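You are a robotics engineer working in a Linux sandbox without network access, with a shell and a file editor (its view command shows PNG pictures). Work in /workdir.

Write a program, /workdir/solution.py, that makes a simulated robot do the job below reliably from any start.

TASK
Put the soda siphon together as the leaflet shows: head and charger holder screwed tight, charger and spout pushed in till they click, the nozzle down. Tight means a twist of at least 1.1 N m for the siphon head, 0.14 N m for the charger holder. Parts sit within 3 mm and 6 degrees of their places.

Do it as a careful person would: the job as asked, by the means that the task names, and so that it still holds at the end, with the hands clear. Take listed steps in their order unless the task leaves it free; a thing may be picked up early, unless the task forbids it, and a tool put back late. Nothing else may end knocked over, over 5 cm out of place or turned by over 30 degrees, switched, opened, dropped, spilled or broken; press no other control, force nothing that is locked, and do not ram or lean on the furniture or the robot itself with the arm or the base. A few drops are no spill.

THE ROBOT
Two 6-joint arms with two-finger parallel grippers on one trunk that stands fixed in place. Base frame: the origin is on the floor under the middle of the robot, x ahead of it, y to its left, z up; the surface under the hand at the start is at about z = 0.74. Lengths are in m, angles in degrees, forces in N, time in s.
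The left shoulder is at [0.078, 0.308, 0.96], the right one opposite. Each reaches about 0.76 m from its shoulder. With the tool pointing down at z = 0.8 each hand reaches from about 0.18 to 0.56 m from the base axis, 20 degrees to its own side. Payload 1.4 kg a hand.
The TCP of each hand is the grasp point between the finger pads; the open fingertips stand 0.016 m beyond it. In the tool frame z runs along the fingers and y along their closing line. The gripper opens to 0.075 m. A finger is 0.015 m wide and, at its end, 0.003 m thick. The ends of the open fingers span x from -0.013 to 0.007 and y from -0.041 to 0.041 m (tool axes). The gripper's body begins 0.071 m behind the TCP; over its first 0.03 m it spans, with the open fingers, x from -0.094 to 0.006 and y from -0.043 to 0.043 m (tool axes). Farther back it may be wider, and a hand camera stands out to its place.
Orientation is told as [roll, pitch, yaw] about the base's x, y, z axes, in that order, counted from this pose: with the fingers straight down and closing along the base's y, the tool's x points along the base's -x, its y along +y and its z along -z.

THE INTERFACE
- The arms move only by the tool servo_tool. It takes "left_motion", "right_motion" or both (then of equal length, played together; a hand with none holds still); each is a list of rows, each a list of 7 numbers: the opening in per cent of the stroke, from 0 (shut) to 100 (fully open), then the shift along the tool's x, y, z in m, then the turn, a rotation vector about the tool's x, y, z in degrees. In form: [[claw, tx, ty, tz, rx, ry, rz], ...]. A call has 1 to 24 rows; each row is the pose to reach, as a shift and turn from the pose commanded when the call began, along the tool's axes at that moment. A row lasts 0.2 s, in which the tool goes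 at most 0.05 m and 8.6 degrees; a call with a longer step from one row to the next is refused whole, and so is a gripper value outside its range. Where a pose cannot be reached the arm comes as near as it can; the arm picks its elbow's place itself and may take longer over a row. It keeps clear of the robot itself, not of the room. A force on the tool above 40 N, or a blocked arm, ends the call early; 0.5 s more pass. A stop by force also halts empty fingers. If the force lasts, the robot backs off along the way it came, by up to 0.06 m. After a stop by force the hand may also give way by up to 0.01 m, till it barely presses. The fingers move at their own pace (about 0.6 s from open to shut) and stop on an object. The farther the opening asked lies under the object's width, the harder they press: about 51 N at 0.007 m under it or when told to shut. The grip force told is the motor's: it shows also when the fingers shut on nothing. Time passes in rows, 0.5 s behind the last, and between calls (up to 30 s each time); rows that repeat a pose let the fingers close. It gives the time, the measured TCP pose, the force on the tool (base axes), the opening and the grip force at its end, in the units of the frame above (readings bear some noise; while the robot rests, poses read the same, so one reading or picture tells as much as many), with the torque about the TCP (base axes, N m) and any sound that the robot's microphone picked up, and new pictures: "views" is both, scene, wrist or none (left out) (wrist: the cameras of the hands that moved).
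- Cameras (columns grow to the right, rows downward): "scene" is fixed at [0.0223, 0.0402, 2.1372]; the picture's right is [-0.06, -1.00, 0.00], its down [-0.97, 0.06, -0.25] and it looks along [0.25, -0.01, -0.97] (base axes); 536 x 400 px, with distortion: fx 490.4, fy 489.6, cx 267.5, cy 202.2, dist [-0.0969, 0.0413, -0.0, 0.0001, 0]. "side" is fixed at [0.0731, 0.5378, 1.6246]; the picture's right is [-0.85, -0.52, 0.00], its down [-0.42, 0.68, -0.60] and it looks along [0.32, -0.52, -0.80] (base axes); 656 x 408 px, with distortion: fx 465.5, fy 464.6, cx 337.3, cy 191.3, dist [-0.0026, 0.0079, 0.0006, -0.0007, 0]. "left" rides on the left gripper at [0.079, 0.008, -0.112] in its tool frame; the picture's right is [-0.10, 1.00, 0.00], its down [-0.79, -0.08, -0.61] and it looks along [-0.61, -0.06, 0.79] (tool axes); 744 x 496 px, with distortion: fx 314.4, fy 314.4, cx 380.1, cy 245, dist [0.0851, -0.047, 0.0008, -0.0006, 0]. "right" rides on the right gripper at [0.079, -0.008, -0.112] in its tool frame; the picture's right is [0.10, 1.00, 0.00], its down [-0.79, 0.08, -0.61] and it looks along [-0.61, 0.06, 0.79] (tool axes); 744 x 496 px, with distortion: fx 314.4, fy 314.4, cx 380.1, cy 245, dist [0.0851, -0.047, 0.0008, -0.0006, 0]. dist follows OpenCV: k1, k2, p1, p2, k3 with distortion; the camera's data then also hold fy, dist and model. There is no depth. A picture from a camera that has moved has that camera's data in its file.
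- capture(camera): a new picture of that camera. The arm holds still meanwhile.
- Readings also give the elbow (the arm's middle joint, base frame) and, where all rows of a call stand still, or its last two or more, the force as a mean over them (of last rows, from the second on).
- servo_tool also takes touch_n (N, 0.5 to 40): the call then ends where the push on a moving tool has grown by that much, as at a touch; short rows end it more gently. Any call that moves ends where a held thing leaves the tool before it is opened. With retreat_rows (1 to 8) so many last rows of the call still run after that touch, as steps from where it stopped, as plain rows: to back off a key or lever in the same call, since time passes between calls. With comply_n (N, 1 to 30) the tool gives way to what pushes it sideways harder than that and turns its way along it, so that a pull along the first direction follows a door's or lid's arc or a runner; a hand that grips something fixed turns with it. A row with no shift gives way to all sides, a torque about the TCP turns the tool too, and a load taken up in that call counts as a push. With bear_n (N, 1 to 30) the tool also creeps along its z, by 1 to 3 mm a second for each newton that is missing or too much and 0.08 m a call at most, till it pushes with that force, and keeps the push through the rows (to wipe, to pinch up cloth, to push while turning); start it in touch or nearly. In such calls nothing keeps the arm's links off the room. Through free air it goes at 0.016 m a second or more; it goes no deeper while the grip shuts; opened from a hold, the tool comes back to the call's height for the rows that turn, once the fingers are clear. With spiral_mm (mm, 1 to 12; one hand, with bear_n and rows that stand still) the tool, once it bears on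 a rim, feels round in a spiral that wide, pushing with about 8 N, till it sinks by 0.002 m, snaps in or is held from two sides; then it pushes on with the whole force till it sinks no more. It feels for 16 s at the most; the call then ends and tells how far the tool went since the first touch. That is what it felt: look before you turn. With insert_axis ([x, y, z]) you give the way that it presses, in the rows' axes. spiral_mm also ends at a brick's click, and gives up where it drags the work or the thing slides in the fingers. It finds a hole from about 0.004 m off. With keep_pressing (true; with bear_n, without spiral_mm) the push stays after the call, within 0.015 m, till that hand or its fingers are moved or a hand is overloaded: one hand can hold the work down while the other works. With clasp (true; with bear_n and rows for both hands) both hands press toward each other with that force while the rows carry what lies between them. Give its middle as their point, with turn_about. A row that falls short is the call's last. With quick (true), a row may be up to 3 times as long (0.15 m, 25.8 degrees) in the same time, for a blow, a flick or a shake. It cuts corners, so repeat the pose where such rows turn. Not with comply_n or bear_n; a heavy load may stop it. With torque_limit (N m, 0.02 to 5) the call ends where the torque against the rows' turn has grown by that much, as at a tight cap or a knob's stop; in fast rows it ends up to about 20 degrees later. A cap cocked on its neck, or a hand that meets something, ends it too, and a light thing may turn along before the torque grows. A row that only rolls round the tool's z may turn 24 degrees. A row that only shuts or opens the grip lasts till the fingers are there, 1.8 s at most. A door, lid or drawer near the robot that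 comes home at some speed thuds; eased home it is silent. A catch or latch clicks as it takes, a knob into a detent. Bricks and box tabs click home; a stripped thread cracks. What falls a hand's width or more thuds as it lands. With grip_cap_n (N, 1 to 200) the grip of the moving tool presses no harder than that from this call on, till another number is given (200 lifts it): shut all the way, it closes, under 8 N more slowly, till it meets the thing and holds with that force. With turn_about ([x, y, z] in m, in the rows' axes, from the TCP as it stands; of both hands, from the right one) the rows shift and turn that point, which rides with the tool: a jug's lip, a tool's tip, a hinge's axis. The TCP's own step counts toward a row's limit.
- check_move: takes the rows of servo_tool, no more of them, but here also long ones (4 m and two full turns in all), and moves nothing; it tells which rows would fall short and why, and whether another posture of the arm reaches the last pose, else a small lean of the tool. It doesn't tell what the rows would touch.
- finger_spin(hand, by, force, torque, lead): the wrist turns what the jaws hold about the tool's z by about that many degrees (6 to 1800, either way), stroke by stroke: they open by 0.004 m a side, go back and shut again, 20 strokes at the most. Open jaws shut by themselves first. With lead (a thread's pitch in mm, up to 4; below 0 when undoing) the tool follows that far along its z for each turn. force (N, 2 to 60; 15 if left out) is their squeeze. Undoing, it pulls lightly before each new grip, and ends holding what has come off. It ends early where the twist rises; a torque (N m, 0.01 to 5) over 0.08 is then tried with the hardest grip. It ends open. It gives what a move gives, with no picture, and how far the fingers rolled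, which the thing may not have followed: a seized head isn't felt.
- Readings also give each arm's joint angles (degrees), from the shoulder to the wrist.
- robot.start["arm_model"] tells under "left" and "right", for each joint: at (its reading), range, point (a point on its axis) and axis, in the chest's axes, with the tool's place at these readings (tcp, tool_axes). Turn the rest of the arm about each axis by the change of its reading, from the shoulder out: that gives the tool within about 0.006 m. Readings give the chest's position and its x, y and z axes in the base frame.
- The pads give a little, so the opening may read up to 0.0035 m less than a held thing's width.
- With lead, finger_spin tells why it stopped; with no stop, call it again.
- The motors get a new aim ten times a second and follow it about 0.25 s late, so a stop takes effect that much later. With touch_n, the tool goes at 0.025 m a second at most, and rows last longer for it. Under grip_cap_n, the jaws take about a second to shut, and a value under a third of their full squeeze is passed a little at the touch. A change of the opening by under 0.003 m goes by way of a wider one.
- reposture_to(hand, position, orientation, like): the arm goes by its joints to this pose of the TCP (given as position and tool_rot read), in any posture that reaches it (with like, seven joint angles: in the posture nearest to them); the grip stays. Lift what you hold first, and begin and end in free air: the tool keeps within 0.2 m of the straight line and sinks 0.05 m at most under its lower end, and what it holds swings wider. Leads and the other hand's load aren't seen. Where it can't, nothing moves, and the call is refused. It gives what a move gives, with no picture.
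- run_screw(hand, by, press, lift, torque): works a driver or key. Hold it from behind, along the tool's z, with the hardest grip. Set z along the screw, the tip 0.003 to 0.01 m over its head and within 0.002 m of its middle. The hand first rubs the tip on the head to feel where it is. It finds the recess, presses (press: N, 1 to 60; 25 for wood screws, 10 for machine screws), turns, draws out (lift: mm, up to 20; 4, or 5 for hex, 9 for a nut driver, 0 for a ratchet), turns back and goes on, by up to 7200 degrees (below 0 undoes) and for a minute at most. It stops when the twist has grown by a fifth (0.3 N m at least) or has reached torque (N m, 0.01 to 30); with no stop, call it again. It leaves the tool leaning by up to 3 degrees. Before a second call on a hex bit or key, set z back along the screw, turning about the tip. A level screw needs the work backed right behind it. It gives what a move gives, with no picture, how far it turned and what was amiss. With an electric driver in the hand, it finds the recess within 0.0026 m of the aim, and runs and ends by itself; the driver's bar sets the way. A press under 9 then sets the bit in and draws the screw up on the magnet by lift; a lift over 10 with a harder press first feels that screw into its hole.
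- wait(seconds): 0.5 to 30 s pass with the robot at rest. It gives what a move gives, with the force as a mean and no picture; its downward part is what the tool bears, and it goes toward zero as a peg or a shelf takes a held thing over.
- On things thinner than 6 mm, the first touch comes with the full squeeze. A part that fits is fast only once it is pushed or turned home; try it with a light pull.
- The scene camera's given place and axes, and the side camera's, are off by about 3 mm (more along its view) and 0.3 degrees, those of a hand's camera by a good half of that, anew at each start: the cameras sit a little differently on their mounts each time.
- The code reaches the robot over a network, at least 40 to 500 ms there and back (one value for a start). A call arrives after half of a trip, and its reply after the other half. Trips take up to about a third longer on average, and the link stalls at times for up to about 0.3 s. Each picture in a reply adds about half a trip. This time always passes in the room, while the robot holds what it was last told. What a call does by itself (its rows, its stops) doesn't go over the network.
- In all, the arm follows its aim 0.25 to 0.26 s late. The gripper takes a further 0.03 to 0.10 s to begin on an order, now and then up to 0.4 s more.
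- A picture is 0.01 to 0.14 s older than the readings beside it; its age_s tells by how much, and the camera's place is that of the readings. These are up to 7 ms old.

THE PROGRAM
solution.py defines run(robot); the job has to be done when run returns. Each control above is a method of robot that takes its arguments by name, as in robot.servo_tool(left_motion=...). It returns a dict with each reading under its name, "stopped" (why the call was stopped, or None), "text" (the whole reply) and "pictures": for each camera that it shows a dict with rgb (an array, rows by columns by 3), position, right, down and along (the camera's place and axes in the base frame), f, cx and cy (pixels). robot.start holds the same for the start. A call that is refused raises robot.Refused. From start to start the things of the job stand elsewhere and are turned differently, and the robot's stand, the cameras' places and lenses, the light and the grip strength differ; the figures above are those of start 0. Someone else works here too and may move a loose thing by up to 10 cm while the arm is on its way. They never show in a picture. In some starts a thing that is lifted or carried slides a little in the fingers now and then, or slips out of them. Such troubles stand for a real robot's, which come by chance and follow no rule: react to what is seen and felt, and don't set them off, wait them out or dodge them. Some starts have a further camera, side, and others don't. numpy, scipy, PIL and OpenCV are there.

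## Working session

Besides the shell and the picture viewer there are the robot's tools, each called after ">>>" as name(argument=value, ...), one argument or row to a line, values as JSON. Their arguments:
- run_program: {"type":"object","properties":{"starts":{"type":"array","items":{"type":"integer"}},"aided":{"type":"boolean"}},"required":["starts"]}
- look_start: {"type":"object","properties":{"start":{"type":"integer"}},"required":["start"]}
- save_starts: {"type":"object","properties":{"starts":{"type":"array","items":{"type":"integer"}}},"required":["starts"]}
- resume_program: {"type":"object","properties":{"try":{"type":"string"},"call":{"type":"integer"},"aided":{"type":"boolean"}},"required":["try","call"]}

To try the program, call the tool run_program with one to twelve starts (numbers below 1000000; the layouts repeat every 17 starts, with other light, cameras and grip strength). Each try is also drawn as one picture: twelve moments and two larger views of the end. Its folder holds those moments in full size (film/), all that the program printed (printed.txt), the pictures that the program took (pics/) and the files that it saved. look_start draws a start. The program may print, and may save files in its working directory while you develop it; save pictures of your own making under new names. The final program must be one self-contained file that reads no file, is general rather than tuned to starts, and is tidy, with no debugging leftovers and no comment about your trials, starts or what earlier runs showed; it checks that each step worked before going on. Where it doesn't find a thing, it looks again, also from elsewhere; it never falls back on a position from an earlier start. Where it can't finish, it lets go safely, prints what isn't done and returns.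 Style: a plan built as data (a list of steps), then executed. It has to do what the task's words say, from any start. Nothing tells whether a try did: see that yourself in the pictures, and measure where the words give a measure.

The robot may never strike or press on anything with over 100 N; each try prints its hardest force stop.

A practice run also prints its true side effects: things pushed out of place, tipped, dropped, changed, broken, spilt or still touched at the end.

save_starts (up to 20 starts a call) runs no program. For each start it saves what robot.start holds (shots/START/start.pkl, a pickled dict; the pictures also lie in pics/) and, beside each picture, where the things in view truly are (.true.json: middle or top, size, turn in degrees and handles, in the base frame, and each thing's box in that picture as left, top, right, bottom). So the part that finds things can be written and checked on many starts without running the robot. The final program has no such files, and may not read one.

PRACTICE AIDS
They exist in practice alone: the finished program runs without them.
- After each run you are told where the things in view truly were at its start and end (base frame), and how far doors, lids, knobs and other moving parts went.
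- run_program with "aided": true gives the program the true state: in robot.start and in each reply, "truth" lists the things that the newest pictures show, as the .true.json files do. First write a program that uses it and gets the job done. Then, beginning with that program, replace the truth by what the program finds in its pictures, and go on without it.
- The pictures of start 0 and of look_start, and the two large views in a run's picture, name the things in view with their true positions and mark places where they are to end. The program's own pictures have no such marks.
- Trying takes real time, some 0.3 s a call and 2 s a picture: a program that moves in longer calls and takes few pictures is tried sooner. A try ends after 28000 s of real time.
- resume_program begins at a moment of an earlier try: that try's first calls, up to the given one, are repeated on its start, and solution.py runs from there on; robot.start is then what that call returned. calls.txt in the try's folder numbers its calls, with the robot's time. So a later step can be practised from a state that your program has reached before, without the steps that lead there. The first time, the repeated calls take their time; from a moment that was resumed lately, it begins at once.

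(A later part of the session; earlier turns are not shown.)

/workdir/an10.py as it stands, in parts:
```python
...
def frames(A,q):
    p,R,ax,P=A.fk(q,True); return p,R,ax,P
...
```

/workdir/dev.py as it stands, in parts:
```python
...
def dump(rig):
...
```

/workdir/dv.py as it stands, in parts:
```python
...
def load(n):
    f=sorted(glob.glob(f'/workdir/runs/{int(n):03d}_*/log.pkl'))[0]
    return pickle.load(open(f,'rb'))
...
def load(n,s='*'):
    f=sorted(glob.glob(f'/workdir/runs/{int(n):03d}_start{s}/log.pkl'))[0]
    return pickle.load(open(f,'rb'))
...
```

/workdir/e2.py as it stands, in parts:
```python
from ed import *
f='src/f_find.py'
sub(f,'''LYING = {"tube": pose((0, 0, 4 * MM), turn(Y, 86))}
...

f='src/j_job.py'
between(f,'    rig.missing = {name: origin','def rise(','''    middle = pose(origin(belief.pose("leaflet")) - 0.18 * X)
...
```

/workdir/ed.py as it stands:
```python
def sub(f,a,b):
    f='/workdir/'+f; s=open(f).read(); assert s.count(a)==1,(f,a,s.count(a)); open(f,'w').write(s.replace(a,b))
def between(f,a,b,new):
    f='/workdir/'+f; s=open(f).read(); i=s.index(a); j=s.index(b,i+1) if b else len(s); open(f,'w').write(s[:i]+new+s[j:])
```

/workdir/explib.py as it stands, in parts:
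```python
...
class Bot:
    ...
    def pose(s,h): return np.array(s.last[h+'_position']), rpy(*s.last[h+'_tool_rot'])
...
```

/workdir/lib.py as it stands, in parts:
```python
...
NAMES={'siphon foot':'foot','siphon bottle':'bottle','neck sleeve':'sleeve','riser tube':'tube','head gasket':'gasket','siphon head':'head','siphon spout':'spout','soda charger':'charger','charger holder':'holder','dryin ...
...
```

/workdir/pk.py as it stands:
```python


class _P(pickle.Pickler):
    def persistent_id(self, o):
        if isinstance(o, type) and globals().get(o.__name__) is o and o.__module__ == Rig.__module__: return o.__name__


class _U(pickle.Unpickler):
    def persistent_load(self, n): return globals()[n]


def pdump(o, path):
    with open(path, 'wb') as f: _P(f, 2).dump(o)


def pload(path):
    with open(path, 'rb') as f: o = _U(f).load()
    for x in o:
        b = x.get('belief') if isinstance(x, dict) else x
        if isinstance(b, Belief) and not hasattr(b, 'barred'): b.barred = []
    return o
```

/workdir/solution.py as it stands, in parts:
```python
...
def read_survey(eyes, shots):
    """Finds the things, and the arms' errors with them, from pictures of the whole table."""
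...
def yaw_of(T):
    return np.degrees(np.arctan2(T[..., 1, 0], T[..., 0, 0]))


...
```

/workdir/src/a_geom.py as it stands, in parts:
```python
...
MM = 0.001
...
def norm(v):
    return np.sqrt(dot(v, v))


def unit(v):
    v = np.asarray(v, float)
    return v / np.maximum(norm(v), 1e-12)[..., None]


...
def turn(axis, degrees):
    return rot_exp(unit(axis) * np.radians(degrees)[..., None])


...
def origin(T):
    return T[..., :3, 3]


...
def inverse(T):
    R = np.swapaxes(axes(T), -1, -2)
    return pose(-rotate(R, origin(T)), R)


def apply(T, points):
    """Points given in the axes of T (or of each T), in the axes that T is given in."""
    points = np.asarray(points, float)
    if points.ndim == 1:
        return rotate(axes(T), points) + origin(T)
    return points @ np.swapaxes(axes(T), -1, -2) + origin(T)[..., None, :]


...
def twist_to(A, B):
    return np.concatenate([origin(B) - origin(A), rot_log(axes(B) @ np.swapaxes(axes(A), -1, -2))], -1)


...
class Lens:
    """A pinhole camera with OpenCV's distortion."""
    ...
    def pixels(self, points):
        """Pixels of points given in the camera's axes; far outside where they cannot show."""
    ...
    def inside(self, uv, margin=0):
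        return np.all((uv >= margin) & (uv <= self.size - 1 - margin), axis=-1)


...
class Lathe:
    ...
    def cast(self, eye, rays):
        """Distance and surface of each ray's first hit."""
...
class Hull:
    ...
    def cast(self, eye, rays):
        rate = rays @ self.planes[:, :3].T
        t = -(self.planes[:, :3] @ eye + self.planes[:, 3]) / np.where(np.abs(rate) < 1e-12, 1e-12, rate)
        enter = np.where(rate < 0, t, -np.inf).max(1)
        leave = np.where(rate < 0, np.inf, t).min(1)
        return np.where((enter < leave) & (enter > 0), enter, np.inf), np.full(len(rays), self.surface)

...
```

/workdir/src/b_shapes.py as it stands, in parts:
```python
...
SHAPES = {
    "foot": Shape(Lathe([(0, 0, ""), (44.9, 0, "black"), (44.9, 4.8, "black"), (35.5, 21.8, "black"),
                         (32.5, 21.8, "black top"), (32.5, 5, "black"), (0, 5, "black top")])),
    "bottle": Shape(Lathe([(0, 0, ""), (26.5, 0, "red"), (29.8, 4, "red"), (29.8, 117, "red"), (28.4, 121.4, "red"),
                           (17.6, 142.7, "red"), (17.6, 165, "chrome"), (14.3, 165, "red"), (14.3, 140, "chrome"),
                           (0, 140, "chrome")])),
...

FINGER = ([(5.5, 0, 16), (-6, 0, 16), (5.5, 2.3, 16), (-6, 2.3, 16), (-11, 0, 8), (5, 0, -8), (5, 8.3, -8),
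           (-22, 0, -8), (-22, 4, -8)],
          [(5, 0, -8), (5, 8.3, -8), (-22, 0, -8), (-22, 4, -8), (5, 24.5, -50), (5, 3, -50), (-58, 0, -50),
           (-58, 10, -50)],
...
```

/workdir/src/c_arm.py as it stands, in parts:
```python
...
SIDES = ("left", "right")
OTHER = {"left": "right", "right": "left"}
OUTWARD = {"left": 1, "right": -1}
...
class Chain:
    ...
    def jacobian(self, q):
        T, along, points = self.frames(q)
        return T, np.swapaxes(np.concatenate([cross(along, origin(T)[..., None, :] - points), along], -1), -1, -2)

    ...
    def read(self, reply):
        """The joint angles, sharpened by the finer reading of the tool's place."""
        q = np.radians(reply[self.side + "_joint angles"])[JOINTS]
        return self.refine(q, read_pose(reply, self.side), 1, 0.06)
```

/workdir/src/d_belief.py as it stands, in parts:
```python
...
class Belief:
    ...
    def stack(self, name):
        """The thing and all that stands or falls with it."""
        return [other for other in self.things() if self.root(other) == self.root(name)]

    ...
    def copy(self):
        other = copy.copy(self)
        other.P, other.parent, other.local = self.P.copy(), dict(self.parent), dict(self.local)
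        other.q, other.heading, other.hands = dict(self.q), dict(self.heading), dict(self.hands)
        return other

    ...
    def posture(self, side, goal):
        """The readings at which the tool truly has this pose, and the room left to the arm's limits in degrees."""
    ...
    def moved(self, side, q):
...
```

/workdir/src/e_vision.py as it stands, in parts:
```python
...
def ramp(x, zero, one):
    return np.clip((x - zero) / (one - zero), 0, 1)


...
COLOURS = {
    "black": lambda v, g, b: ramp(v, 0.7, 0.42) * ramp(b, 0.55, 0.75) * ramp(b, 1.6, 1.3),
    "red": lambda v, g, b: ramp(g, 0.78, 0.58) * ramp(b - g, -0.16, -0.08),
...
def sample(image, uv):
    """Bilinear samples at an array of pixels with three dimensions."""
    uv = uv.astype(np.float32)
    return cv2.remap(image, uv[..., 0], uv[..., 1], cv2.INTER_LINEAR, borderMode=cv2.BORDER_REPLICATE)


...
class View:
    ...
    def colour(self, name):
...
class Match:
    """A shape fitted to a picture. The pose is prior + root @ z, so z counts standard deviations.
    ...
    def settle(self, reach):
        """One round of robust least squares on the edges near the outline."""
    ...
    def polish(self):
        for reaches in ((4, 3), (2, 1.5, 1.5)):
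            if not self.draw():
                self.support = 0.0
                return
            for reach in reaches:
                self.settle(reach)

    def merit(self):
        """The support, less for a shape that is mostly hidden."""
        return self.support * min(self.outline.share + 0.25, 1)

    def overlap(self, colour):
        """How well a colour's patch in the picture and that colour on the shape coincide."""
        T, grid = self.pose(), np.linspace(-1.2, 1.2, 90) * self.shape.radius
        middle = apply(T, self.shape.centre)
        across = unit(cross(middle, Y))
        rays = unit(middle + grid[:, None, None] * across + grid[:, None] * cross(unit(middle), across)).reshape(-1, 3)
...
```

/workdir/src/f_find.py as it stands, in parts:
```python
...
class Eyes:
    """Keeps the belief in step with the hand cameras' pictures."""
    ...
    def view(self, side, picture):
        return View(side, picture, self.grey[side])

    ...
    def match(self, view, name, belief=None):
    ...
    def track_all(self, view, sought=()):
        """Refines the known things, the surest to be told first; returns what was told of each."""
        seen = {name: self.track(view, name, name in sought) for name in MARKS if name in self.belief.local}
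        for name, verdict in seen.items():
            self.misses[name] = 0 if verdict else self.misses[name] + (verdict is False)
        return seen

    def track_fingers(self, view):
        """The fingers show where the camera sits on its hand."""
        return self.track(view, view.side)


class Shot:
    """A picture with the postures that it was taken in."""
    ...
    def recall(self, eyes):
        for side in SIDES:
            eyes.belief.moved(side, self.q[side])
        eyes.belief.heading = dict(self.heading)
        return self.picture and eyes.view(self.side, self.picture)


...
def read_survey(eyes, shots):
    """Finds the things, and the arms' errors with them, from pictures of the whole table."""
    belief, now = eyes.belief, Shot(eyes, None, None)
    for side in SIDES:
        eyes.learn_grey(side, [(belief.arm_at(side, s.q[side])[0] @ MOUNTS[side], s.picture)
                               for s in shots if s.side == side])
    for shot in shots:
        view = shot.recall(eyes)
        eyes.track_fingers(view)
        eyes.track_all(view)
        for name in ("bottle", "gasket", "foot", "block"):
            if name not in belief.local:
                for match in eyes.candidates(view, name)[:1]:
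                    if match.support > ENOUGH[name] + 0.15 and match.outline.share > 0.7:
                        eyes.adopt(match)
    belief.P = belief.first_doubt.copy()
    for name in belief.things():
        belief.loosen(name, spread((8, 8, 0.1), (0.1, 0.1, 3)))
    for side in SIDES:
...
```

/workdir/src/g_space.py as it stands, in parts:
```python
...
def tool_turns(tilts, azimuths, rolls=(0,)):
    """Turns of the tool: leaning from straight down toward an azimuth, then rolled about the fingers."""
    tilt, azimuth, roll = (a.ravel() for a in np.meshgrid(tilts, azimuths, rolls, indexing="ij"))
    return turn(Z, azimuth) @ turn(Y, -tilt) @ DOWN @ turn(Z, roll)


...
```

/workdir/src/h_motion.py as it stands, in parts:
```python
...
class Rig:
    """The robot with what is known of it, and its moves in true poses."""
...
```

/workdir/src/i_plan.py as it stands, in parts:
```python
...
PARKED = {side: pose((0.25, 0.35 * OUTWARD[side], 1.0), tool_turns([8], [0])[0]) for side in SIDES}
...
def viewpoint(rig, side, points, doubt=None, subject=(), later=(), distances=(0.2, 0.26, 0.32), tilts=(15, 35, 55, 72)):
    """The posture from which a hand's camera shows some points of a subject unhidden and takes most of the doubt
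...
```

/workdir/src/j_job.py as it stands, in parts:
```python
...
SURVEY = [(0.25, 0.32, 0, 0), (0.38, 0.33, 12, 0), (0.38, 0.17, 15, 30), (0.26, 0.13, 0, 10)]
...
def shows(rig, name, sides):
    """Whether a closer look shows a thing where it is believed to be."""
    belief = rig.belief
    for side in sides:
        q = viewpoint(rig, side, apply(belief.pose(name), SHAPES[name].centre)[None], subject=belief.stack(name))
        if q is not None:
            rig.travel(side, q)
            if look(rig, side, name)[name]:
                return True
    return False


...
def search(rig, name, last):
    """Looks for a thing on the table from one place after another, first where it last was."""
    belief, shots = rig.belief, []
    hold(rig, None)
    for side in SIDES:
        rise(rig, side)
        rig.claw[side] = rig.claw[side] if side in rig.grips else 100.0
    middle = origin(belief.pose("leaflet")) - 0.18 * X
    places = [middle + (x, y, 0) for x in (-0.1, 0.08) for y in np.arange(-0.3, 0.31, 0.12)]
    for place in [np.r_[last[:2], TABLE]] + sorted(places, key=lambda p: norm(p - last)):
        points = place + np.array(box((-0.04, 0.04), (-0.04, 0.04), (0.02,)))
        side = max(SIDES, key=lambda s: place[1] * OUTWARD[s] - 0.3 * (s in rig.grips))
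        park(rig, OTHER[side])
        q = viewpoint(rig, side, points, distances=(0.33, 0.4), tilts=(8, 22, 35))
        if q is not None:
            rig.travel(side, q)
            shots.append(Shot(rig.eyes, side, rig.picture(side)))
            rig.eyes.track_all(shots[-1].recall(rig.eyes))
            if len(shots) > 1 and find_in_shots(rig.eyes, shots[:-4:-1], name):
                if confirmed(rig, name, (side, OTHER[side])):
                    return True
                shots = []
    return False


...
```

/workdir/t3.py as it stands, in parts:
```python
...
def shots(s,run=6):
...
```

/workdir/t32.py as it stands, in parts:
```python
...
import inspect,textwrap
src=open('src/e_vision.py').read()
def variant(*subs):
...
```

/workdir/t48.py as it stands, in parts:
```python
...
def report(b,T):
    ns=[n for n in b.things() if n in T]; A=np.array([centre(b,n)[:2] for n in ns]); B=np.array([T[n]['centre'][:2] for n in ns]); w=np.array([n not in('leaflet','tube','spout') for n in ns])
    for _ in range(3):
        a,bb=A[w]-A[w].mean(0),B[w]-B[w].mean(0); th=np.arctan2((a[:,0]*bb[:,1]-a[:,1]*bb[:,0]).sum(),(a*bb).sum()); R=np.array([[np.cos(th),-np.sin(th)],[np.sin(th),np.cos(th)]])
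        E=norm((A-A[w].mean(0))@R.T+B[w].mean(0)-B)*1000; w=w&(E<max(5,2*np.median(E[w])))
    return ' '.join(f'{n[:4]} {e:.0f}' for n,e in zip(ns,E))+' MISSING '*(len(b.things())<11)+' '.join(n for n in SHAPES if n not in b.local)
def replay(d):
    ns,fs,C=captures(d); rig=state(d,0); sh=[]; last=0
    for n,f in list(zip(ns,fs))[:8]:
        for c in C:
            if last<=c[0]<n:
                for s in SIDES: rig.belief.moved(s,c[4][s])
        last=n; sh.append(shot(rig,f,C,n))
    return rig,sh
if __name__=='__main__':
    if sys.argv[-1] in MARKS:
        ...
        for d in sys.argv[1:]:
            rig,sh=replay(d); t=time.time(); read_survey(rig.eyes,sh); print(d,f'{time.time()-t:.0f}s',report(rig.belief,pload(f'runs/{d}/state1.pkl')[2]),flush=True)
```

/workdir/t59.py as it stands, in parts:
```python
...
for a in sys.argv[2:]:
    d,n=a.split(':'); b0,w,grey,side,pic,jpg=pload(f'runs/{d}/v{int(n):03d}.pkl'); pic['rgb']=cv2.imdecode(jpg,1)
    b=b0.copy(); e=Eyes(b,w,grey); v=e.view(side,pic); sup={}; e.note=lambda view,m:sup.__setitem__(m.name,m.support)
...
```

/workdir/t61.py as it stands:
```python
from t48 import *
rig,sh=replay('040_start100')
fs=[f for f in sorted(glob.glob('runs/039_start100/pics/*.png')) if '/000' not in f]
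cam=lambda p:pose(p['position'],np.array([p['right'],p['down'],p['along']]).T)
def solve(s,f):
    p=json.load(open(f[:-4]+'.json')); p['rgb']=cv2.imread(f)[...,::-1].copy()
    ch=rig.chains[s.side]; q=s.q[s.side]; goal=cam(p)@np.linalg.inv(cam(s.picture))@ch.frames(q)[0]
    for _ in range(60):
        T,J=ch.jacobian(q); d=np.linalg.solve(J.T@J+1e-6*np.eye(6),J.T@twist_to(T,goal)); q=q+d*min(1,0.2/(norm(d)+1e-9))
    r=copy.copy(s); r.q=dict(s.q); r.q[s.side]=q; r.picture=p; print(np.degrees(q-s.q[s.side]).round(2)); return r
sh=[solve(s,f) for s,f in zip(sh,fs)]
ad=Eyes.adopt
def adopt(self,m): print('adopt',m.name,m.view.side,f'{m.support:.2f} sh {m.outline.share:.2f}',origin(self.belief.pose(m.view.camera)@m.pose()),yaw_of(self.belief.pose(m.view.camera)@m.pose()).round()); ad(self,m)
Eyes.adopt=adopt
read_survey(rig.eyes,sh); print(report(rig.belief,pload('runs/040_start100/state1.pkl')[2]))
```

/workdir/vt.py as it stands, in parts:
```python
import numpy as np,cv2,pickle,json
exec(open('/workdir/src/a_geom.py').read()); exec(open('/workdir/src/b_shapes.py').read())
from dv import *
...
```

```bash
cd /workdir && cat > t62.py <<'E'
from lib import *
import sys,re
NOZZLE = np.array([(-35.7, 0, -z) for z in range(10, 25, 2)]) * MM
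def lack(m,T):
    points, lens = apply(T, NOZZLE), m.view.lens
    uv = lens.pixels(points)
    black = sample(cv2.dilate(m.view.colour("black"), None), uv[None])[0]
    return np.mean((cast(m.others, unit(points))[0] > norm(points)) * lens.inside(uv) * (1 - black))
out=[]
for d in sys.argv[2:]:
    for l in open(d+'/log.txt'):
        m=re.match(r' #(\d+) LOOK .*spou\+',l)
        if not m or ('spout=' not in l and int(m[1])%4): continue
        n=int(m[1]); b,w,grey,side,pic,jpg=pload(f'{d}/v{n:03d}.pkl'); pic['rgb']=cv2.imdecode(jpg,1)
        e=Eyes(b,w,grey); v=e.view(side,pic); M={}; acc=e.accept
        e.accept=lambda m:(M.__setitem__(m.name,m),acc(m))
        e.track_fingers(v); r=e.track_all(v,['spout']*('spout=' in l))['spout']
        if not r: continue
        m=M['spout']; res=[lack(m,m.pose()@pose(R=turn(X,roll))) for roll in (0,90,180,270)]
        T=b.pose('spout'); los=unit(apply(T,(-.036,0,0))-origin(b.pose(v.camera)))
        out.append((d,n,side,b.parent['spout'],'spout=' in l,T[2,3],T[2,2],los@T[:3,2],np.array(res)))
pickle.dump(out,open(sys.argv[1],'wb'))
E
(python3 t62.py r1.pkl runs/037_* runs/036_* runs/033_* & python3 t62.py r2.pkl runs/038_* runs/040_* runs/032_* runs/035_*; wait) 2>&1 | tail; python3 - <<'E'
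import pickle,numpy as np,collections
R=pickle.load(open('/workdir/r1.pkl','rb'))+pickle.load(open('/workdir/r2.pkl','rb'))
G=collections.defaultdict(list)
for d,n,side,par,r,z,up,los,res in R:
    k=('own' if par==side else 'other' if par in('left','right') else par or ('hole' if z>.77 and up>.9 else 'lying'))+(' end-on' if abs(los)>.8 else ' profile')
    G[k].append(res)
    if res[0]>.25: print(d,n,k,r,res.round(2))
for k,v in sorted(G.items()):
    print(k,len(v),'true',np.percentile(v,[50,95,100],axis=0)[:,0].round(2),'180',np.percentile(v,[5,25,50,75],axis=0)[:,2].round(2))
E
```

```text
runs/037_start85 521 own end-on True [0.27 1.   0.   0.58]
runs/037_start96 448 head profile False [0.57 1.   0.75 0.13]
runs/036_start69 519 own end-on True [0.42 1.   0.   0.99]
runs/036_start72 464 lying end-on True [0.26 0.38 0.   0.71]
runs/036_start72 492 own end-on True [0.25 1.   0.   1.  ]
runs/036_start73 462 own end-on True [0.57 1.   0.   1.  ]
runs/036_start73 479 own end-on True [0.64 1.   0.   1.  ]
runs/036_start73 481 own end-on True [0.45 1.   0.   1.  ]
runs/036_start73 496 own end-on True [0.43 1.   0.   1.  ]
runs/036_start73 498 own end-on True [0.41 1.   0.   1.  ]
runs/036_start73 536 own end-on True [0.36 1.   0.   1.  ]
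runs/036_start73 554 own end-on True [0.58 1.   0.   1.  ]
runs/036_start73 556 own end-on True [0.51 1.   0.   1.  ]
runs/036_start73 573 own end-on True [0.42 1.   0.   1.  ]
runs/036_start73 575 own end-on True [0.42 1.   0.   1.  ]
runs/036_start73 612 own end-on True [0.49 1.   0.   1.  ]
runs/036_start73 614 own end-on True [0.46 1.   0.   1.  ]
runs/036_start73 632 own end-on True [0.35 1.   0.   1.  ]
runs/036_start73 648 own end-on True [0.33 1.   0.   1.  ]
runs/036_start73 683 own end-on True [0.44 1.   0.   1.  ]
runs/036_start73 698 own end-on True [0.47 1.   0.   1.  ]
runs/036_start73 700 own end-on True [0.46 1.   0.   1.  ]
runs/036_start73 716 own end-on True [0.29 1.   0.   0.98]
runs/036_start73 751 own end-on True [0.36 1.   0.   0.99]
runs/036_start73 753 own end-on True [0.26 1.   0.   1.  ]
runs/036_start73 768 own end-on True [0.38 1.   0.   1.  ]
runs/036_start73 770 own end-on True [0.3 1.  0.  1. ]
runs/036_start73 784 own end-on True [0.5 1.  0.  1. ]
runs/036_start73 786 own end-on True [0.39 1.   0.   1.  ]
runs/036_start73 839 own end-on True [0.26 1.   0.38 1.  ]
runs/036_start73 897 own end-on True [0.32 1.   0.37 0.99]
runs/036_start73 912 own end-on True [0.4  0.9  0.67 0.89]
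runs/036_start74 407 own end-on True [0.98 1.   1.   0.94]
runs/036_start74 425 own end-on True [0.39 1.   0.   1.  ]
runs/033_start66 439 lying profile True [0.44 0.   0.61 0.69]
runs/033_start66 444 lying profile False [0.85 0.15 0.   0.  ]
runs/033_start66 470 lying profile True [0.75 0.01 0.38 0.  ]
runs/033_start66 474 lying profile True [1.   0.   0.38 0.01]
runs/033_start66 476 lying profile True [0.34 0.   0.12 0.  ]
runs/033_start66 483 own profile True [1.   0.   0.83 0.56]
runs/033_start66 495 own profile True [1.   0.   1.   0.47]
runs/033_start66 498 own profile True [1.   0.   1.   0.75]
runs/033_start66 501 own profile True [1.   0.   1.   0.75]
runs/033_start66 510 own profile True [1.   0.   1.   0.75]
runs/033_start66 716 head end-on False [0.43 0.   0.03 0.78]
runs/033_start66 768 head end-on False [0.46 0.   0.03 0.8 ]
runs/038_start204 373 own end-on True [0.3  1.   0.   0.71]
runs/032_start34 435 own end-on True [0.44 1.   0.   0.73]
runs/035_start60 305 head profile True [0.88 0.55 0.59 0.  ]
head end-on 87 true [0.   0.12 0.46] 180 [0.   0.08 0.42 0.6 ]
head profile 245 true [0.   0.   0.88] 180 [0.   0.   0.   0.08]
hole end-on 285 true [0. 0. 0.] 180 [0.   0.   0.01 0.36]
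hole profile 372 true [0. 0. 0.] 180 [0.   0.52 0.75 0.83]
lying end-on 10 true [0.   0.22 0.26] 180 [0.   0.   0.   0.19]
lying profile 118 true [0.   0.17 1.  ] 180 [0.   0.22 0.58 0.97]
other profile 70 true [0. 0. 0.] 180 [0.   0.   0.   0.05]
own end-on 162 true [0.   0.46 0.98] 180 [0. 0. 0. 0.]
own profile 101 true [0.   0.18 1.  ] 180 [0.   0.   0.   0.83]
```

```bash
cd /workdir && cat > t63.py <<'E'
from lib import *
import sys
ims=[]
for a in sys.argv[1:]:
    d,n=a.split(':'); b,w,grey,side,pic,jpg=pload(f'runs/{d}/v{int(n):03d}.pkl'); pic['rgb']=cv2.imdecode(jpg,1)
    u,v=(2*Lens(pic).pixels(apply(inverse(b.pose(side+' camera'))@b.pose('spout'),(-.02,0,-.005)))).astype(int)
    im=cv2.copyMakeBorder(cv2.imread(f'runs/{d}/v{int(n):03d}.jpg'),150,150,150,150,0)[v:v+300,u:u+300]
    im=cv2.resize((255*(im/255.)**.7).astype(np.uint8),(400,400)); cv2.putText(im,a,(5,20),0,0.6,(0,255,255),2); ims.append(im)
while len(ims)%4: ims.append(ims[0]*0)
cv2.imwrite('v.png',np.vstack([np.hstack(ims[i:i+4]) for i in range(0,len(ims),4)]))
E
python3 t63.py 037_start96:448 035_start60:305 036_start74:407 038_start204:373 037_start85:521 036_start73:479 033_start66:474 033_start66:498
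```

```text
(no output)
```

View /workdir/v.png

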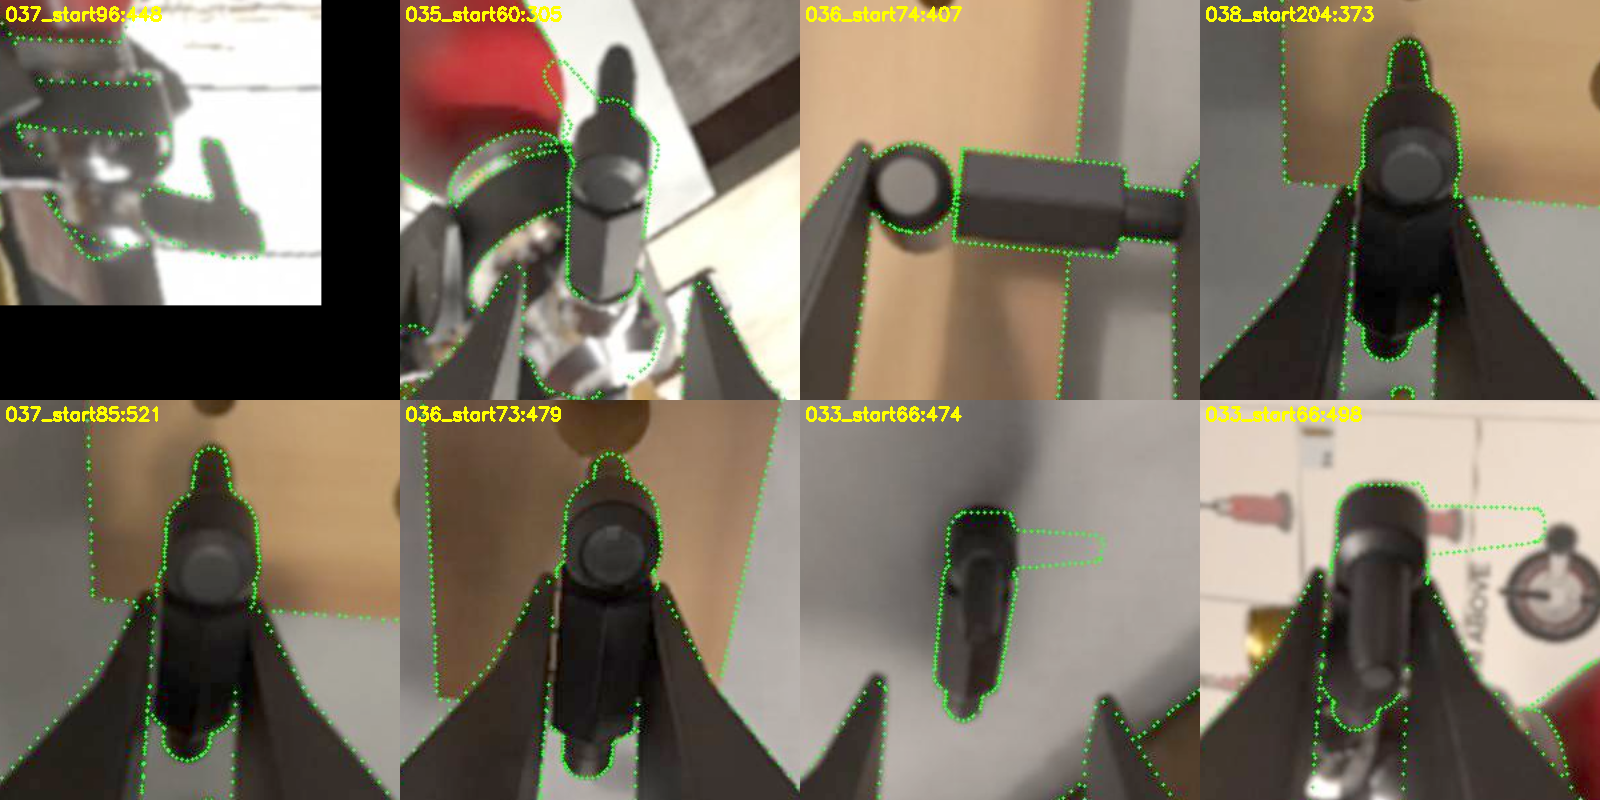

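```bash
cd /workdir && cat > e1.py <<'E'
from ed import *
sub('src/b_shapes.py','''}

FINGER =''','''}
NOZZLE = np.array([(-35.7, 0, -depth) for depth in range(16, 24)]) * MM

FINGER =''')
sub('src/e_vision.py','''    "black": lambda''','''    "dark": lambda v, g, b: ramp(v, 0.7, 0.42),
    "black": lambda''')
sub('src/e_vision.py','''            for reach in reaches:
                self.settle(reach)
''','''            for reach in reaches:
                self.settle(reach)
        if self.shape is SHAPES["spout"]:
            self.support *= ramp(self.nozzle_missing(), 0.8, 0.4)

    def nozzle_missing(self):
        """The spout's body looks alike all round: how much of its nozzle should show here, but is not there."""
        points, lens = apply(self.pose(), NOZZLE), self.view.lens
        uv, depth = lens.pixels(points), cast([(self.shape, self.pose()), *self.others], unit(points))[0]
        dark = sample(cv2.dilate(self.view.colour("dark"), np.ones((3, 3))), uv[None])[0]
        return np.mean((depth > norm(points) - 8.5 * MM) * lens.inside(uv) * (1 - dark))
''')
sub('src/f_find.py','''        eyes.track_fingers(view)
        eyes.track_all(view)
    find_leaflet''','''        eyes.track_fingers(view)
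        eyes.track_all(view, ["block"])
    find_leaflet''')
sub('src/j_job.py','''rig.eyes.track_all(shots[-1].recall(rig.eyes))''','''rig.eyes.track_all(shots[-1].recall(rig.eyes), ["block"])''')
sub('src/j_job.py','''    """Whether a closer look shows a thing where it is believed to be."""
    belief = rig.belief
    for side in sides:
        q = viewpoint(rig, side, apply(belief.pose(name), SHAPES[name].centre)[None], subject=belief.stack(name))
''','''    """Whether a closer look shows a thing where it is believed to be. The spout's nozzle is seen from the side."""
    belief = rig.belief
    for side in sides:
        T = belief.pose(name)
        doubt = np.outer(T[:3, 2], T[:3, 2]) * (3 * MM) ** 2 if name == "spout" else None
        q = viewpoint(rig, side, apply(T, SHAPES[name].centre)[None], doubt, belief.stack(name))
''')
E
PYTHONPATH=. python3 e1.py; python3 t61.py | grep -E "block|spout|foot"
cat > t62.py <<'E'
from lib import *
import sys,re
k=0
for d in sys.argv[1:]:
    for l in open(d+'/log.txt'):
        m=re.match(r' #(\d+) LOOK .*spou\+([0-9.]+)',l)
        if not m or ('spout=' not in l and int(m[1])%3): continue
        n=int(m[1]); b,w,grey,side,pic,jpg=pload(f'{d}/v{n:03d}.pkl'); pic['rgb']=cv2.imdecode(jpg,1); T0=b.pose('spout')
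        e=Eyes(b,w,grey); v=e.view(side,pic); M=[]; nm=Match.nozzle_missing
        Match.nozzle_missing=lambda s:M.append(nm(s)) or M[-1]
        e.track_fingers(v); r=e.track_all(v,['spout']*('spout=' in l))['spout']; Match.nozzle_missing=nm; k+=1
        if M and M[0]>.3: print(d,n,side,b.parent['spout'],'sought' if 'spout=' in l else '',r,f'{M[0]:.2f}',len(M),'turned',np.degrees(norm(twist_to(T0,b.pose('spout'))[3:])).round(),flush=True)
print(k)
E
(python3 t62.py runs/037_* runs/036_* runs/033_* & python3 t62.py runs/038_* runs/040_* runs/032_* runs/035_* runs/031_*; wait) 2>&1 | tail -50
```

```text
adopt foot left 0.69 sh 0.72 [0.376 0.1   0.739] 1.0
adopt block left 0.53 sh 0.85 [ 0.28  -0.149  0.739] 90.0
adopt spout left 0.37 sh 0.72 [ 0.296 -0.224  0.787] 0.0
adopt spout left 0.48 sh 0.79 [ 0.295 -0.224  0.787] 0.0
adopt spout right 0.62 sh 0.84 [ 0.296 -0.223  0.787] -0.0
adopt spout right 0.70 sh 0.95 [ 0.295 -0.224  0.787] -0.0
foot 1 bott 0 slee 1 tube 0 gask 0 head 0 spou 1 char 1 hold 1 bloc 1
runs/032_start52 518 right right sought True 0.33 2 turned 1.0
runs/035_start60 305 right head sought False 1.00 2 turned 0.0
862
runs/033_start66 439 right None sought True 0.58 47 turned 13.0
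runs/033_start66 444 left None  False 1.00 2 turned 0.0
runs/033_start66 447 left None  False 1.00 2 turned 0.0
runs/033_start66 450 left None  False 0.98 2 turned 0.0
runs/033_start66 470 right None sought True 0.70 47 turned 79.0
runs/033_start66 474 right None sought True 1.00 47 turned 100.0
runs/033_start66 476 right None sought None 0.48 47 turned 0.0
runs/033_start66 483 right right sought False 1.00 2 turned 0.0
runs/033_start66 495 right right sought False 1.00 2 turned 0.0
runs/033_start66 498 right right sought False 1.00 2 turned 0.0
runs/033_start66 501 right right sought False 1.00 2 turned 0.0
runs/033_start66 510 right right sought None 1.00 2 turned 0.0
runs/033_start66 699 right head  False 0.73 1 turned 0.0
runs/033_start66 768 right head  False 0.73 1 turned 0.0
runs/033_start66 783 right head  False 0.72 1 turned 0.0
1135
```

```bash
cd /workdir && cat src/[a-y]_*.py > solution.py && python3 lint.py; cat > t64.py <<'E'
from t48 import *
import zlib
seed=int(sys.argv[1])
for d in sys.argv[2:]:
    d=os.path.basename(d)
    if not (os.path.exists(f'runs/{d}/state0.pkl') and os.path.exists(f'runs/{d}/state1.pkl')): continue
    try:
        rig,sh=replay(d); R=np.random.default_rng(seed+zlib.crc32(d.encode()))
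        for s in sh: s.q={k:q+np.radians([.1,.12,.12,.15,.25,.25])*R.normal(size=6)*0.6*(seed>0) for k,q in s.q.items()}
        tr=pload(f'runs/{d}/state1.pkl')[2]
        if not tr: continue
        read_survey(rig.eyes,sh); r=report(rig.belief,tr)
        b=rig.belief; yw=''
        for n,o in (('head',0),('spout',90)):
            if n in b.local and n in tr and abs((yaw_of(b.pose(n))-o-tr[n]['yaw']+180)%360-180)>12: yw+=f' YAW {n} {(yaw_of(b.pose(n))-o-tr[n]["yaw"]+180)%360-180:.0f}'
        bad='MISS' in r or yw or any(int(x)>6 for n,x in re.findall(r'(\w+) (\d+)',r) if n!='leaf')
        print(seed,d,r+yw if bad else 'ok',flush=True)
    except Exception as e: print(d,'ERR',repr(e)[:80],flush=True)
E
(timeout 560 python3 t64.py 1 runs/040_* runs/038_* runs/037_* runs/036_* runs/033_* runs/032_* > o1.txt & timeout 560 python3 t64.py 2 runs/031_* runs/032_* runs/033_* runs/036_* runs/037_* runs/038_* runs/040_* > o2.txt; wait); grep -c ok o1.txt o2.txt; grep -v ' ok' o1.txt o2.txt
```

```text
unused arg edges eye
Counter({115: 37, 120: 10})
o1.txt:3
o2.txt:3
o1.txt:038_start203 ERR ValueError('need at least one array to concatenate')
o1.txt:038_start204 ERR ValueError('need at least one array to concatenate')
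o1.txt:038_start205 ERR ValueError('need at least one array to concatenate')
o1.txt:038_start215 ERR ValueError('need at least one array to concatenate')
o1.txt:038_start91 ERR ValueError('need at least one array to concatenate')
o1.txt:038_start92 ERR ValueError('need at least one array to concatenate')
o1.txt:038_start93 ERR ValueError('need at least one array to concatenate')
o1.txt:038_start94 ERR ValueError('need at least one array to concatenate')
o1.txt:038_start95 ERR ValueError('need at least one array to concatenate')
o1.txt:038_start97 ERR ValueError('need at least one array to concatenate')
o1.txt:038_start98 ERR ValueError('need at least one array to concatenate')
o1.txt:038_start99 ERR ValueError('need at least one array to concatenate')
o1.txt:037_start80 ERR ValueError('need at least one array to concatenate')
o1.txt:037_start81 ERR ValueError('need at least one array to concatenate')
o1.txt:037_start82 ERR ValueError('need at least one array to concatenate')
o1.txt:037_start83 ERR ValueError('need at least one array to concatenate')
o1.txt:037_start84 ERR ValueError('need at least one array to concatenate')
o1.txt:037_start85 ERR ValueError('need at least one array to concatenate')
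o1.txt:037_start86 ERR ValueError('need at least one array to concatenate')
o1.txt:037_start87 ERR ValueError('need at least one array to concatenate')
o1.txt:037_start88 ERR ValueError('need at least one array to concatenate')
o1.txt:037_start89 ERR ValueError('need at least one array to concatenate')
o1.txt:037_start90 ERR ValueError('need at least one array to concatenate')
o1.txt:037_start96 ERR ValueError('need at least one array to concatenate')
o1.txt:036_start68 ERR ValueError('need at least one array to concatenate')
o1.txt:036_start69 ERR ValueError('need at least one array to concatenate')
o1.txt:036_start70 ERR ValueError('need at least one array to concatenate')
o1.txt:036_start71 ERR ValueError('need at least one array to concatenate')
o1.txt:036_start72 ERR ValueError('need at least one array to concatenate')
o1.txt:036_start73 ERR ValueError('need at least one array to concatenate')
o1.txt:036_start74 ERR ValueError('need at least one array to concatenate')
o1.txt:036_start79 ERR ValueError('need at least one array to concatenate')
o1.txt:033_start47 ERR ValueError('need at least one array to concatenate')
o1.txt:033_start49 ERR ValueError('need at least one array to concatenate')
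o1.txt:033_start51 ERR ValueError('need at least one array to concatenate')
o1.txt:033_start53 ERR ValueError('need at least one array to concatenate')
o1.txt:033_start54 ERR ValueError('need at least one array to concatenate')
o1.txt:033_start56 ERR ValueError('need at least one array to concatenate')
o1.txt:033_start59 ERR ValueError('need at least one array to concatenate')
o1.txt:033_start60 ERR ValueError('need at least one array to concatenate')
o1.txt:033_start63 ERR ValueError('need at least one array to concatenate')
o1.txt:033_start64 ERR ValueError('need at least one array to concatenate')
o1.txt:033_start66 ERR ValueError('need at least one array to concatenate')
o1.txt:033_start67 ERR ValueError('need at least one array to concatenate')
o1.txt:032_start34 ERR ValueError('need at least one array to concatenate')
o1.txt:032_start47 ERR ValueError('need at least one array to concatenate')
o1.txt:032_start52 ERR ValueError('need at least one array to concatenate')
o1.txt:032_start55 ERR ValueError('need at least one array to concatenate')
o1.txt:032_start57 ERR ValueError('need at least one array to concatenate')
o1.txt:032_start58 ERR ValueError('need at least one array to concatenate')
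o1.txt:032_start61 ERR ValueError('need at least one array to concatenate')
o1.txt:032_start66 ERR ValueError('need at least one array to concatenate')
o2.txt:031_start20 ERR ValueError('need at least one array to concatenate')
o2.txt:031_start36 ERR ValueError('need at least one array to concatenate')
o2.txt:031_start39 ERR ValueError('need at least one array to concatenate')
o2.txt:031_start43 ERR ValueError('need at least one array to concatenate')
o2.txt:031_start46 ERR ValueError('need at least one array to concatenate')
o2.txt:031_start48 ERR ValueError('need at least one array to concatenate')
o2.txt:031_start49 ERR ValueError('need at least one array to concatenate')
o2.txt:031_start50 ERR ValueError('need at least one array to concatenate')
o2.txt:032_start34 ERR ValueError('need at least one array to concatenate')
o2.txt:032_start47 ERR ValueError('need at least one array to concatenate')
o2.txt:032_start52 ERR ValueError('need at least one array to concatenate')
o2.txt:032_start55 ERR ValueError('need at least one array to concatenate')
o2.txt:032_start57 ERR ValueError('need at least one array to concatenate')
o2.txt:032_start58 ERR ValueError('need at least one array to concatenate')
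o2.txt:032_start61 ERR ValueError('need at least one array to concatenate')
o2.txt:032_start66 ERR ValueError('need at least one array to concatenate')
o2.txt:033_start47 ERR ValueError('need at least one array to concatenate')
o2.txt:033_start49 ERR ValueError('need at least one array to concatenate')
o2.txt:033_start51 ERR ValueError('need at least one array to concatenate')
o2.txt:033_start53 ERR ValueError('need at least one array to concatenate')
o2.txt:033_start54 ERR ValueError('need at least one array to concatenate')
o2.txt:033_start56 ERR ValueError('need at least one array to concatenate')
o2.txt:033_start59 ERR ValueError('need at least one array to concatenate')
o2.txt:033_start60 ERR ValueError('need at least one array to concatenate')
o2.txt:033_start63 ERR ValueError('need at least one array to concatenate')
o2.txt:033_start64 ERR ValueError('need at least one array to concatenate')
o2.txt:033_start66 ERR ValueError('need at least one array to concatenate')
o2.txt:033_start67 ERR ValueError('need at least one array to concatenate')
o2.txt:036_start68 ERR ValueError('need at least one array to concatenate')
o2.txt:036_start69 ERR ValueError('need at least one array to concatenate')
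o2.txt:036_start70 ERR ValueError('need at least one array to concatenate')
o2.txt:036_start71 ERR ValueError('need at least one array to concatenate')
o2.txt:036_start72 ERR ValueError('need at least one array to concatenate')
o2.txt:036_start73 ERR ValueError('need at least one array to concatenate')
o2.txt:036_start74 ERR ValueError('need at least one array to concatenate')
o2.txt:036_start79 ERR ValueError('need at least one array to concatenate')
o2.txt:037_start80 ERR ValueError('need at least one array to concatenate')
o2.txt:037_start81 ERR ValueError('need at least one array to concatenate')
o2.txt:037_start82 ERR ValueError('need at least one array to concatenate')
o2.txt:037_start83 ERR ValueError('need at least one array to concatenate')
o2.txt:037_start84 ERR ValueError('need at least one array to concatenate')
o2.txt:037_start85 ERR ValueError('need at least one array to concatenate')
o2.txt:037_start86 ERR ValueError('need at least one array to concatenate')
o2.txt:037_start87 ERR ValueError('need at least one array to concatenate')
o2.txt:037_start88 ERR ValueError('need at least one array to concatenate')
o2.txt:037_start89 ERR ValueError('need at least one array to concatenate')
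o2.txt:037_start90 ERR ValueError('need at least one array to concatenate')
o2.txt:037_start96 ERR ValueError('need at least one array to concatenate')
o2.txt:038_start203 ERR ValueError('need at least one array to concatenate')
o2.txt:038_start204 ERR ValueError('need at least one array to concatenate')
o2.txt:038_start205 ERR ValueError('need at least one array to concatenate')
o2.txt:038_start215 ERR ValueError('need at least one array to concatenate')
o2.txt:038_start91 ERR ValueError('need at least one array to concatenate')
o2.txt:038_start92 ERR ValueError('need at least one array to concatenate')
o2.txt:038_start93 ERR ValueError('need at least one array to concatenate')
o2.txt:038_start94 ERR ValueError('need at least one array to concatenate')
o2.txt:038_start95 ERR ValueError('need at least one array to concatenate')
o2.txt:038_start97 ERR ValueError('need at least one array to concatenate')
o2.txt:038_start98 ERR ValueError('need at least one array to concatenate')
o2.txt:038_start99 ERR ValueError('need at least one array to concatenate')
```

```bash
cd /workdir && for d in runs/*; do n=$(ls $d/pics 2>/dev/null | grep -c png); [ $n -gt 0 ] && echo -n "$(basename $d):$n "; done; echo; ls runs/038_start91 | grep -v -E "^v[0-9]|^state" ; ls | tr '\n' ' ' | cut -c1-1500; df -h . | tail -1
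```

```text
039_start100:186 039_start101:155 039_start102:153 039_start103:160 039_start104:175 039_start105:153 039_start106:162 039_start107:164 039_start108:176 039_start109:156 039_start110:163 039_start111:168 040_start100:173 040_start219:175 040_start236:163 
calls.pkl
calls.txt
film.png
log.txt
printed.txt
solution.py
NOTES.md an1.py an10.py an11.py an12.py an13.py an2.py an20.py an21.py an22.py an3.py an4.py an5.py an6.py an7.py an8.py an9.py ba.py bak boxfit.py dev.py drop.py dv.py e.py e1.py e2.py e3.py e4.py e5.py ed.py explib.py g.txt kin.py lib.py lint.py main_a.py main_b.py mk.sh o1.txt o2.txt p1.py p2.py p3.py p4.py p5.py p6.py p7.py p8.py p9.py pics pk.py poses.pkl r1.pkl r2.pkl runs s100a.png s100b.png s100c.png sheet2.py shots show.sh slides.py solution.py src start0 t1.py t10.py t11.py t12.py t13.py t14.py t15.py t16.py t17.py t18.py t19.py t2.py t20.py t21.py t22.py t23.py t24.py t25.py t26.py t27.py t28.py t29.py t3.py t30.py t31.py t32.py t33.py t34.py t35.py t36.py t37.py t4.py t40.py t41.py t42.py t43.py t44.py t45.py t46.py t47.py t48.py t49.py t5.py t50.py t51.py t52.py t53.py t54.py t55.py t56.py t57.py t58.py t59.py t6.py t60.py t61.py t62.py t63.py t64.py t7.py t8.py t9.py truth.py v v.png vblack.png vgold.png vt.py x1.py x2.py x3.py x4.py x5.py x6.py x7.py x8.py x9.py 
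/dev/vda        252G   12G   71G  14% /
```

>>> save_starts(
  starts=[100,101,102,103,104,105,106,107,108,109,110,111],
)

```text
shots/100: start.pkl, pics/000_scene.true.json, pics/000_right.true.json, pics/000_left.true.json, pics/000_side.true.json
shots/101: start.pkl, pics/000_scene.true.json, pics/000_right.true.json, pics/000_left.true.json, pics/000_side.true.json
shots/102: start.pkl, pics/000_scene.true.json, pics/000_right.true.json, pics/000_left.true.json, pics/000_side.true.json
shots/103: start.pkl, pics/000_scene.true.json, pics/000_right.true.json, pics/000_left.true.json, pics/000_side.true.json
shots/104: start.pkl, pics/000_scene.true.json, pics/000_right.true.json, pics/000_left.true.json, pics/000_side.true.json
shots/105: start.pkl, pics/000_scene.true.json, pics/000_right.true.json, pics/000_left.true.json, pics/000_side.true.json
shots/106: start.pkl, pics/000_scene.true.json, pics/000_right.true.json, pics/000_left.true.json, pics/000_side.true.json
shots/107: start.pkl, pics/000_scene.true.json, pics/000_right.true.json, pics/000_left.true.json, pics/000_side.true.json
shots/108: start.pkl, pics/000_scene.true.json, pics/000_right.true.json, pics/000_left.true.json, pics/000_side.true.json
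shots/109: start.pkl, pics/000_scene.true.json, pics/000_right.true.json, pics/000_left.true.json, pics/000_side.true.json
shots/110: start.pkl, pics/000_scene.true.json, pics/000_right.true.json, pics/000_left.true.json, pics/000_side.true.json
shots/111: start.pkl, pics/000_scene.true.json, pics/000_right.true.json, pics/000_left.true.json, pics/000_side.true.json
```

```bash
cd /workdir && mkdir -p surveys && cat > t64.py <<'E'
from t48 import *
import types
cam=lambda p:pose(p['position'],np.array([p['right'],p['down'],p['along']]).T)
def load(n):
    st=pickle.load(open(f'shots/{n}/start.pkl','rb')); rig=Rig(types.SimpleNamespace(start=st)); b=rig.belief
    fs=sorted(glob.glob(f'surveys/{n}/*.png')); sh=[]
    for s in SIDES: b.moved(s,b.posture(s,PARKED[s])[0])
    for i,f in enumerate(fs):
        side=f.split('_')[-1][:-4]; p=json.load(open(f[:-4]+'.json')); p['rgb']=cv2.imread(f)[...,::-1].copy(); ch=rig.chains[side]
        x,y,tilt,yaw=SURVEY[i%4]; q=b.posture(side,pose((x,y*OUTWARD[side],.99),tool_turns([tilt],[-yaw*OUTWARD[side]])[0]))[0]
        goal=cam(p)@np.linalg.inv(cam(st['pictures'][side]))@ch.frames(ch.read(st))[0]
        for _ in range(20):
            T,J=ch.jacobian(q); q=q+np.linalg.solve(J.T@J+1e-6*np.eye(6),J.T@twist_to(T,goal))
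        b.moved(OTHER[side],b.posture(OTHER[side],PARKED[OTHER[side]])[0]); b.moved(side,q); sh.append(Shot(rig.eyes,side,p))
    tr={}
    for f in glob.glob(f'shots/{n}/**/*.true.json',recursive=True):
        j=json.load(open(f))
        for t in (j if isinstance(j,list) else j['things']):
            if t['name'] in NAMES: tr[NAMES[t['name']]]=t
    return rig,sh,tr
def shaken(n,seed):
    rig,sh,tr=load(n); R=np.random.default_rng(1000*seed+int(n))
    for s in sh: s.q={k:q+np.radians([.1,.12,.12,.15,.25,.25])*R.normal(size=6)*0.6*(seed>0) for k,q in s.q.items()}
    return rig,sh,tr
if __name__=='__main__':
  for seed in eval(sys.argv[1]):
    for n in sys.argv[2:]:
        rig,sh,tr=shaken(n,seed)
        read_survey(rig.eyes,sh); r=report(rig.belief,tr)
        b=rig.belief; yw=''
        for k,o in (('head',0),('spout',90)):
            if k in b.local and k in tr and abs(e:=(yaw_of(b.pose(k))-o-tr[k]['yaw']+180)%360-180)>12: yw+=f' YAW {k} {e:.0f}'
        bad='MISS' in r or yw or any(int(x)>6 for k,x in re.findall(r'(\w+) (\d+)',r) if k!='leaf')
        print(seed,n,r+yw if bad else 'ok',flush=True)
E
for n in $(seq 100 111); do mkdir -p surveys/$n; for f in $(ls runs/039_start$n/pics/*.png | grep -v /000 | head -8); do cp $f ${f%.png}.json surveys/$n/; done; done
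(timeout 500 python3 t64.py 0,1,2,3 $(seq 100 111) > o1.txt 2>&1 & timeout 500 python3 t64.py 4,5,6,7 $(seq 100 111) > o2.txt 2>&1; wait); grep -c ok o1.txt o2.txt; grep -hv ' ok' o1.txt o2.txt | head -40
```

```text
o1.txt:42
o2.txt:40
7 104 foot 1 bott 0 slee 1 tube 1 gask 1 head 0 char 0 hold 1 bloc 365 leaf 8 MISSING spout
```

```bash
cd /workdir && cat > t65.py <<'E'
from t64 import *
rig,sh,tr=shaken(sys.argv[1],int(sys.argv[2]))
ad=Eyes.adopt
def adopt(self,m):
    if m.name in('block','foot','gasket','bottle','spout'): print('adopt',m.name,m.view.side,f'{m.support:.2f} sh {m.outline.share:.2f}',origin(self.belief.pose(m.view.camera)@m.pose()),yaw_of(self.belief.pose(m.view.camera)@m.pose()).round())
    ad(self,m)
Eyes.adopt=adopt; ta=Eyes.track_all
def track_all(self,*a): r=ta(self,*a); print(r); return r
Eyes.track_all=track_all
read_survey(rig.eyes,sh); print(report(rig.belief,tr),tr['block']['centre'],origin(rig.belief.pose('leaflet')))
E
python3 t65.py 104 7
```

```text
{}
adopt gasket left 0.77 sh 1.00 [0.352 0.202 0.738] -0.0
adopt foot left 0.72 sh 0.95 [0.418 0.062 0.738] -0.0
{'gasket': True, 'foot': True}
{'gasket': None, 'foot': True}
adopt bottle left 0.61 sh 1.00 [ 0.301 -0.065  0.741] 0.0
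adopt block left 0.50 sh 0.73 [ 0.282 -0.574  0.741] -1.0
{'bottle': True, 'gasket': True, 'foot': True, 'block': None}
{'bottle': True, 'gasket': None, 'foot': True, 'block': True}
{'bottle': None, 'gasket': None, 'foot': True, 'block': None}
{'bottle': True, 'gasket': True, 'foot': True, 'block': None}
{'bottle': True, 'gasket': True, 'foot': True, 'block': None}
{'bottle': True, 'gasket': True, 'foot': True, 'block': None}
{'bottle': None, 'gasket': True, 'foot': True, 'block': None}
{'bottle': True, 'gasket': None, 'foot': True, 'block': True}
{'bottle': True, 'gasket': True, 'foot': True, 'block': None}
{'bottle': True, 'gasket': None, 'foot': True, 'block': True}
{'bottle': None, 'gasket': None, 'foot': True, 'block': None}
{'bottle': True, 'gasket': True, 'foot': True, 'block': None}
{'bottle': True, 'gasket': True, 'foot': True, 'block': None}
foot 1 bott 0 slee 1 tube 1 gask 1 head 0 char 0 hold 1 bloc 365 leaf 8 MISSING spout [0.42, -0.215, 0.76] [ 0.537 -0.124  0.74 ]
```

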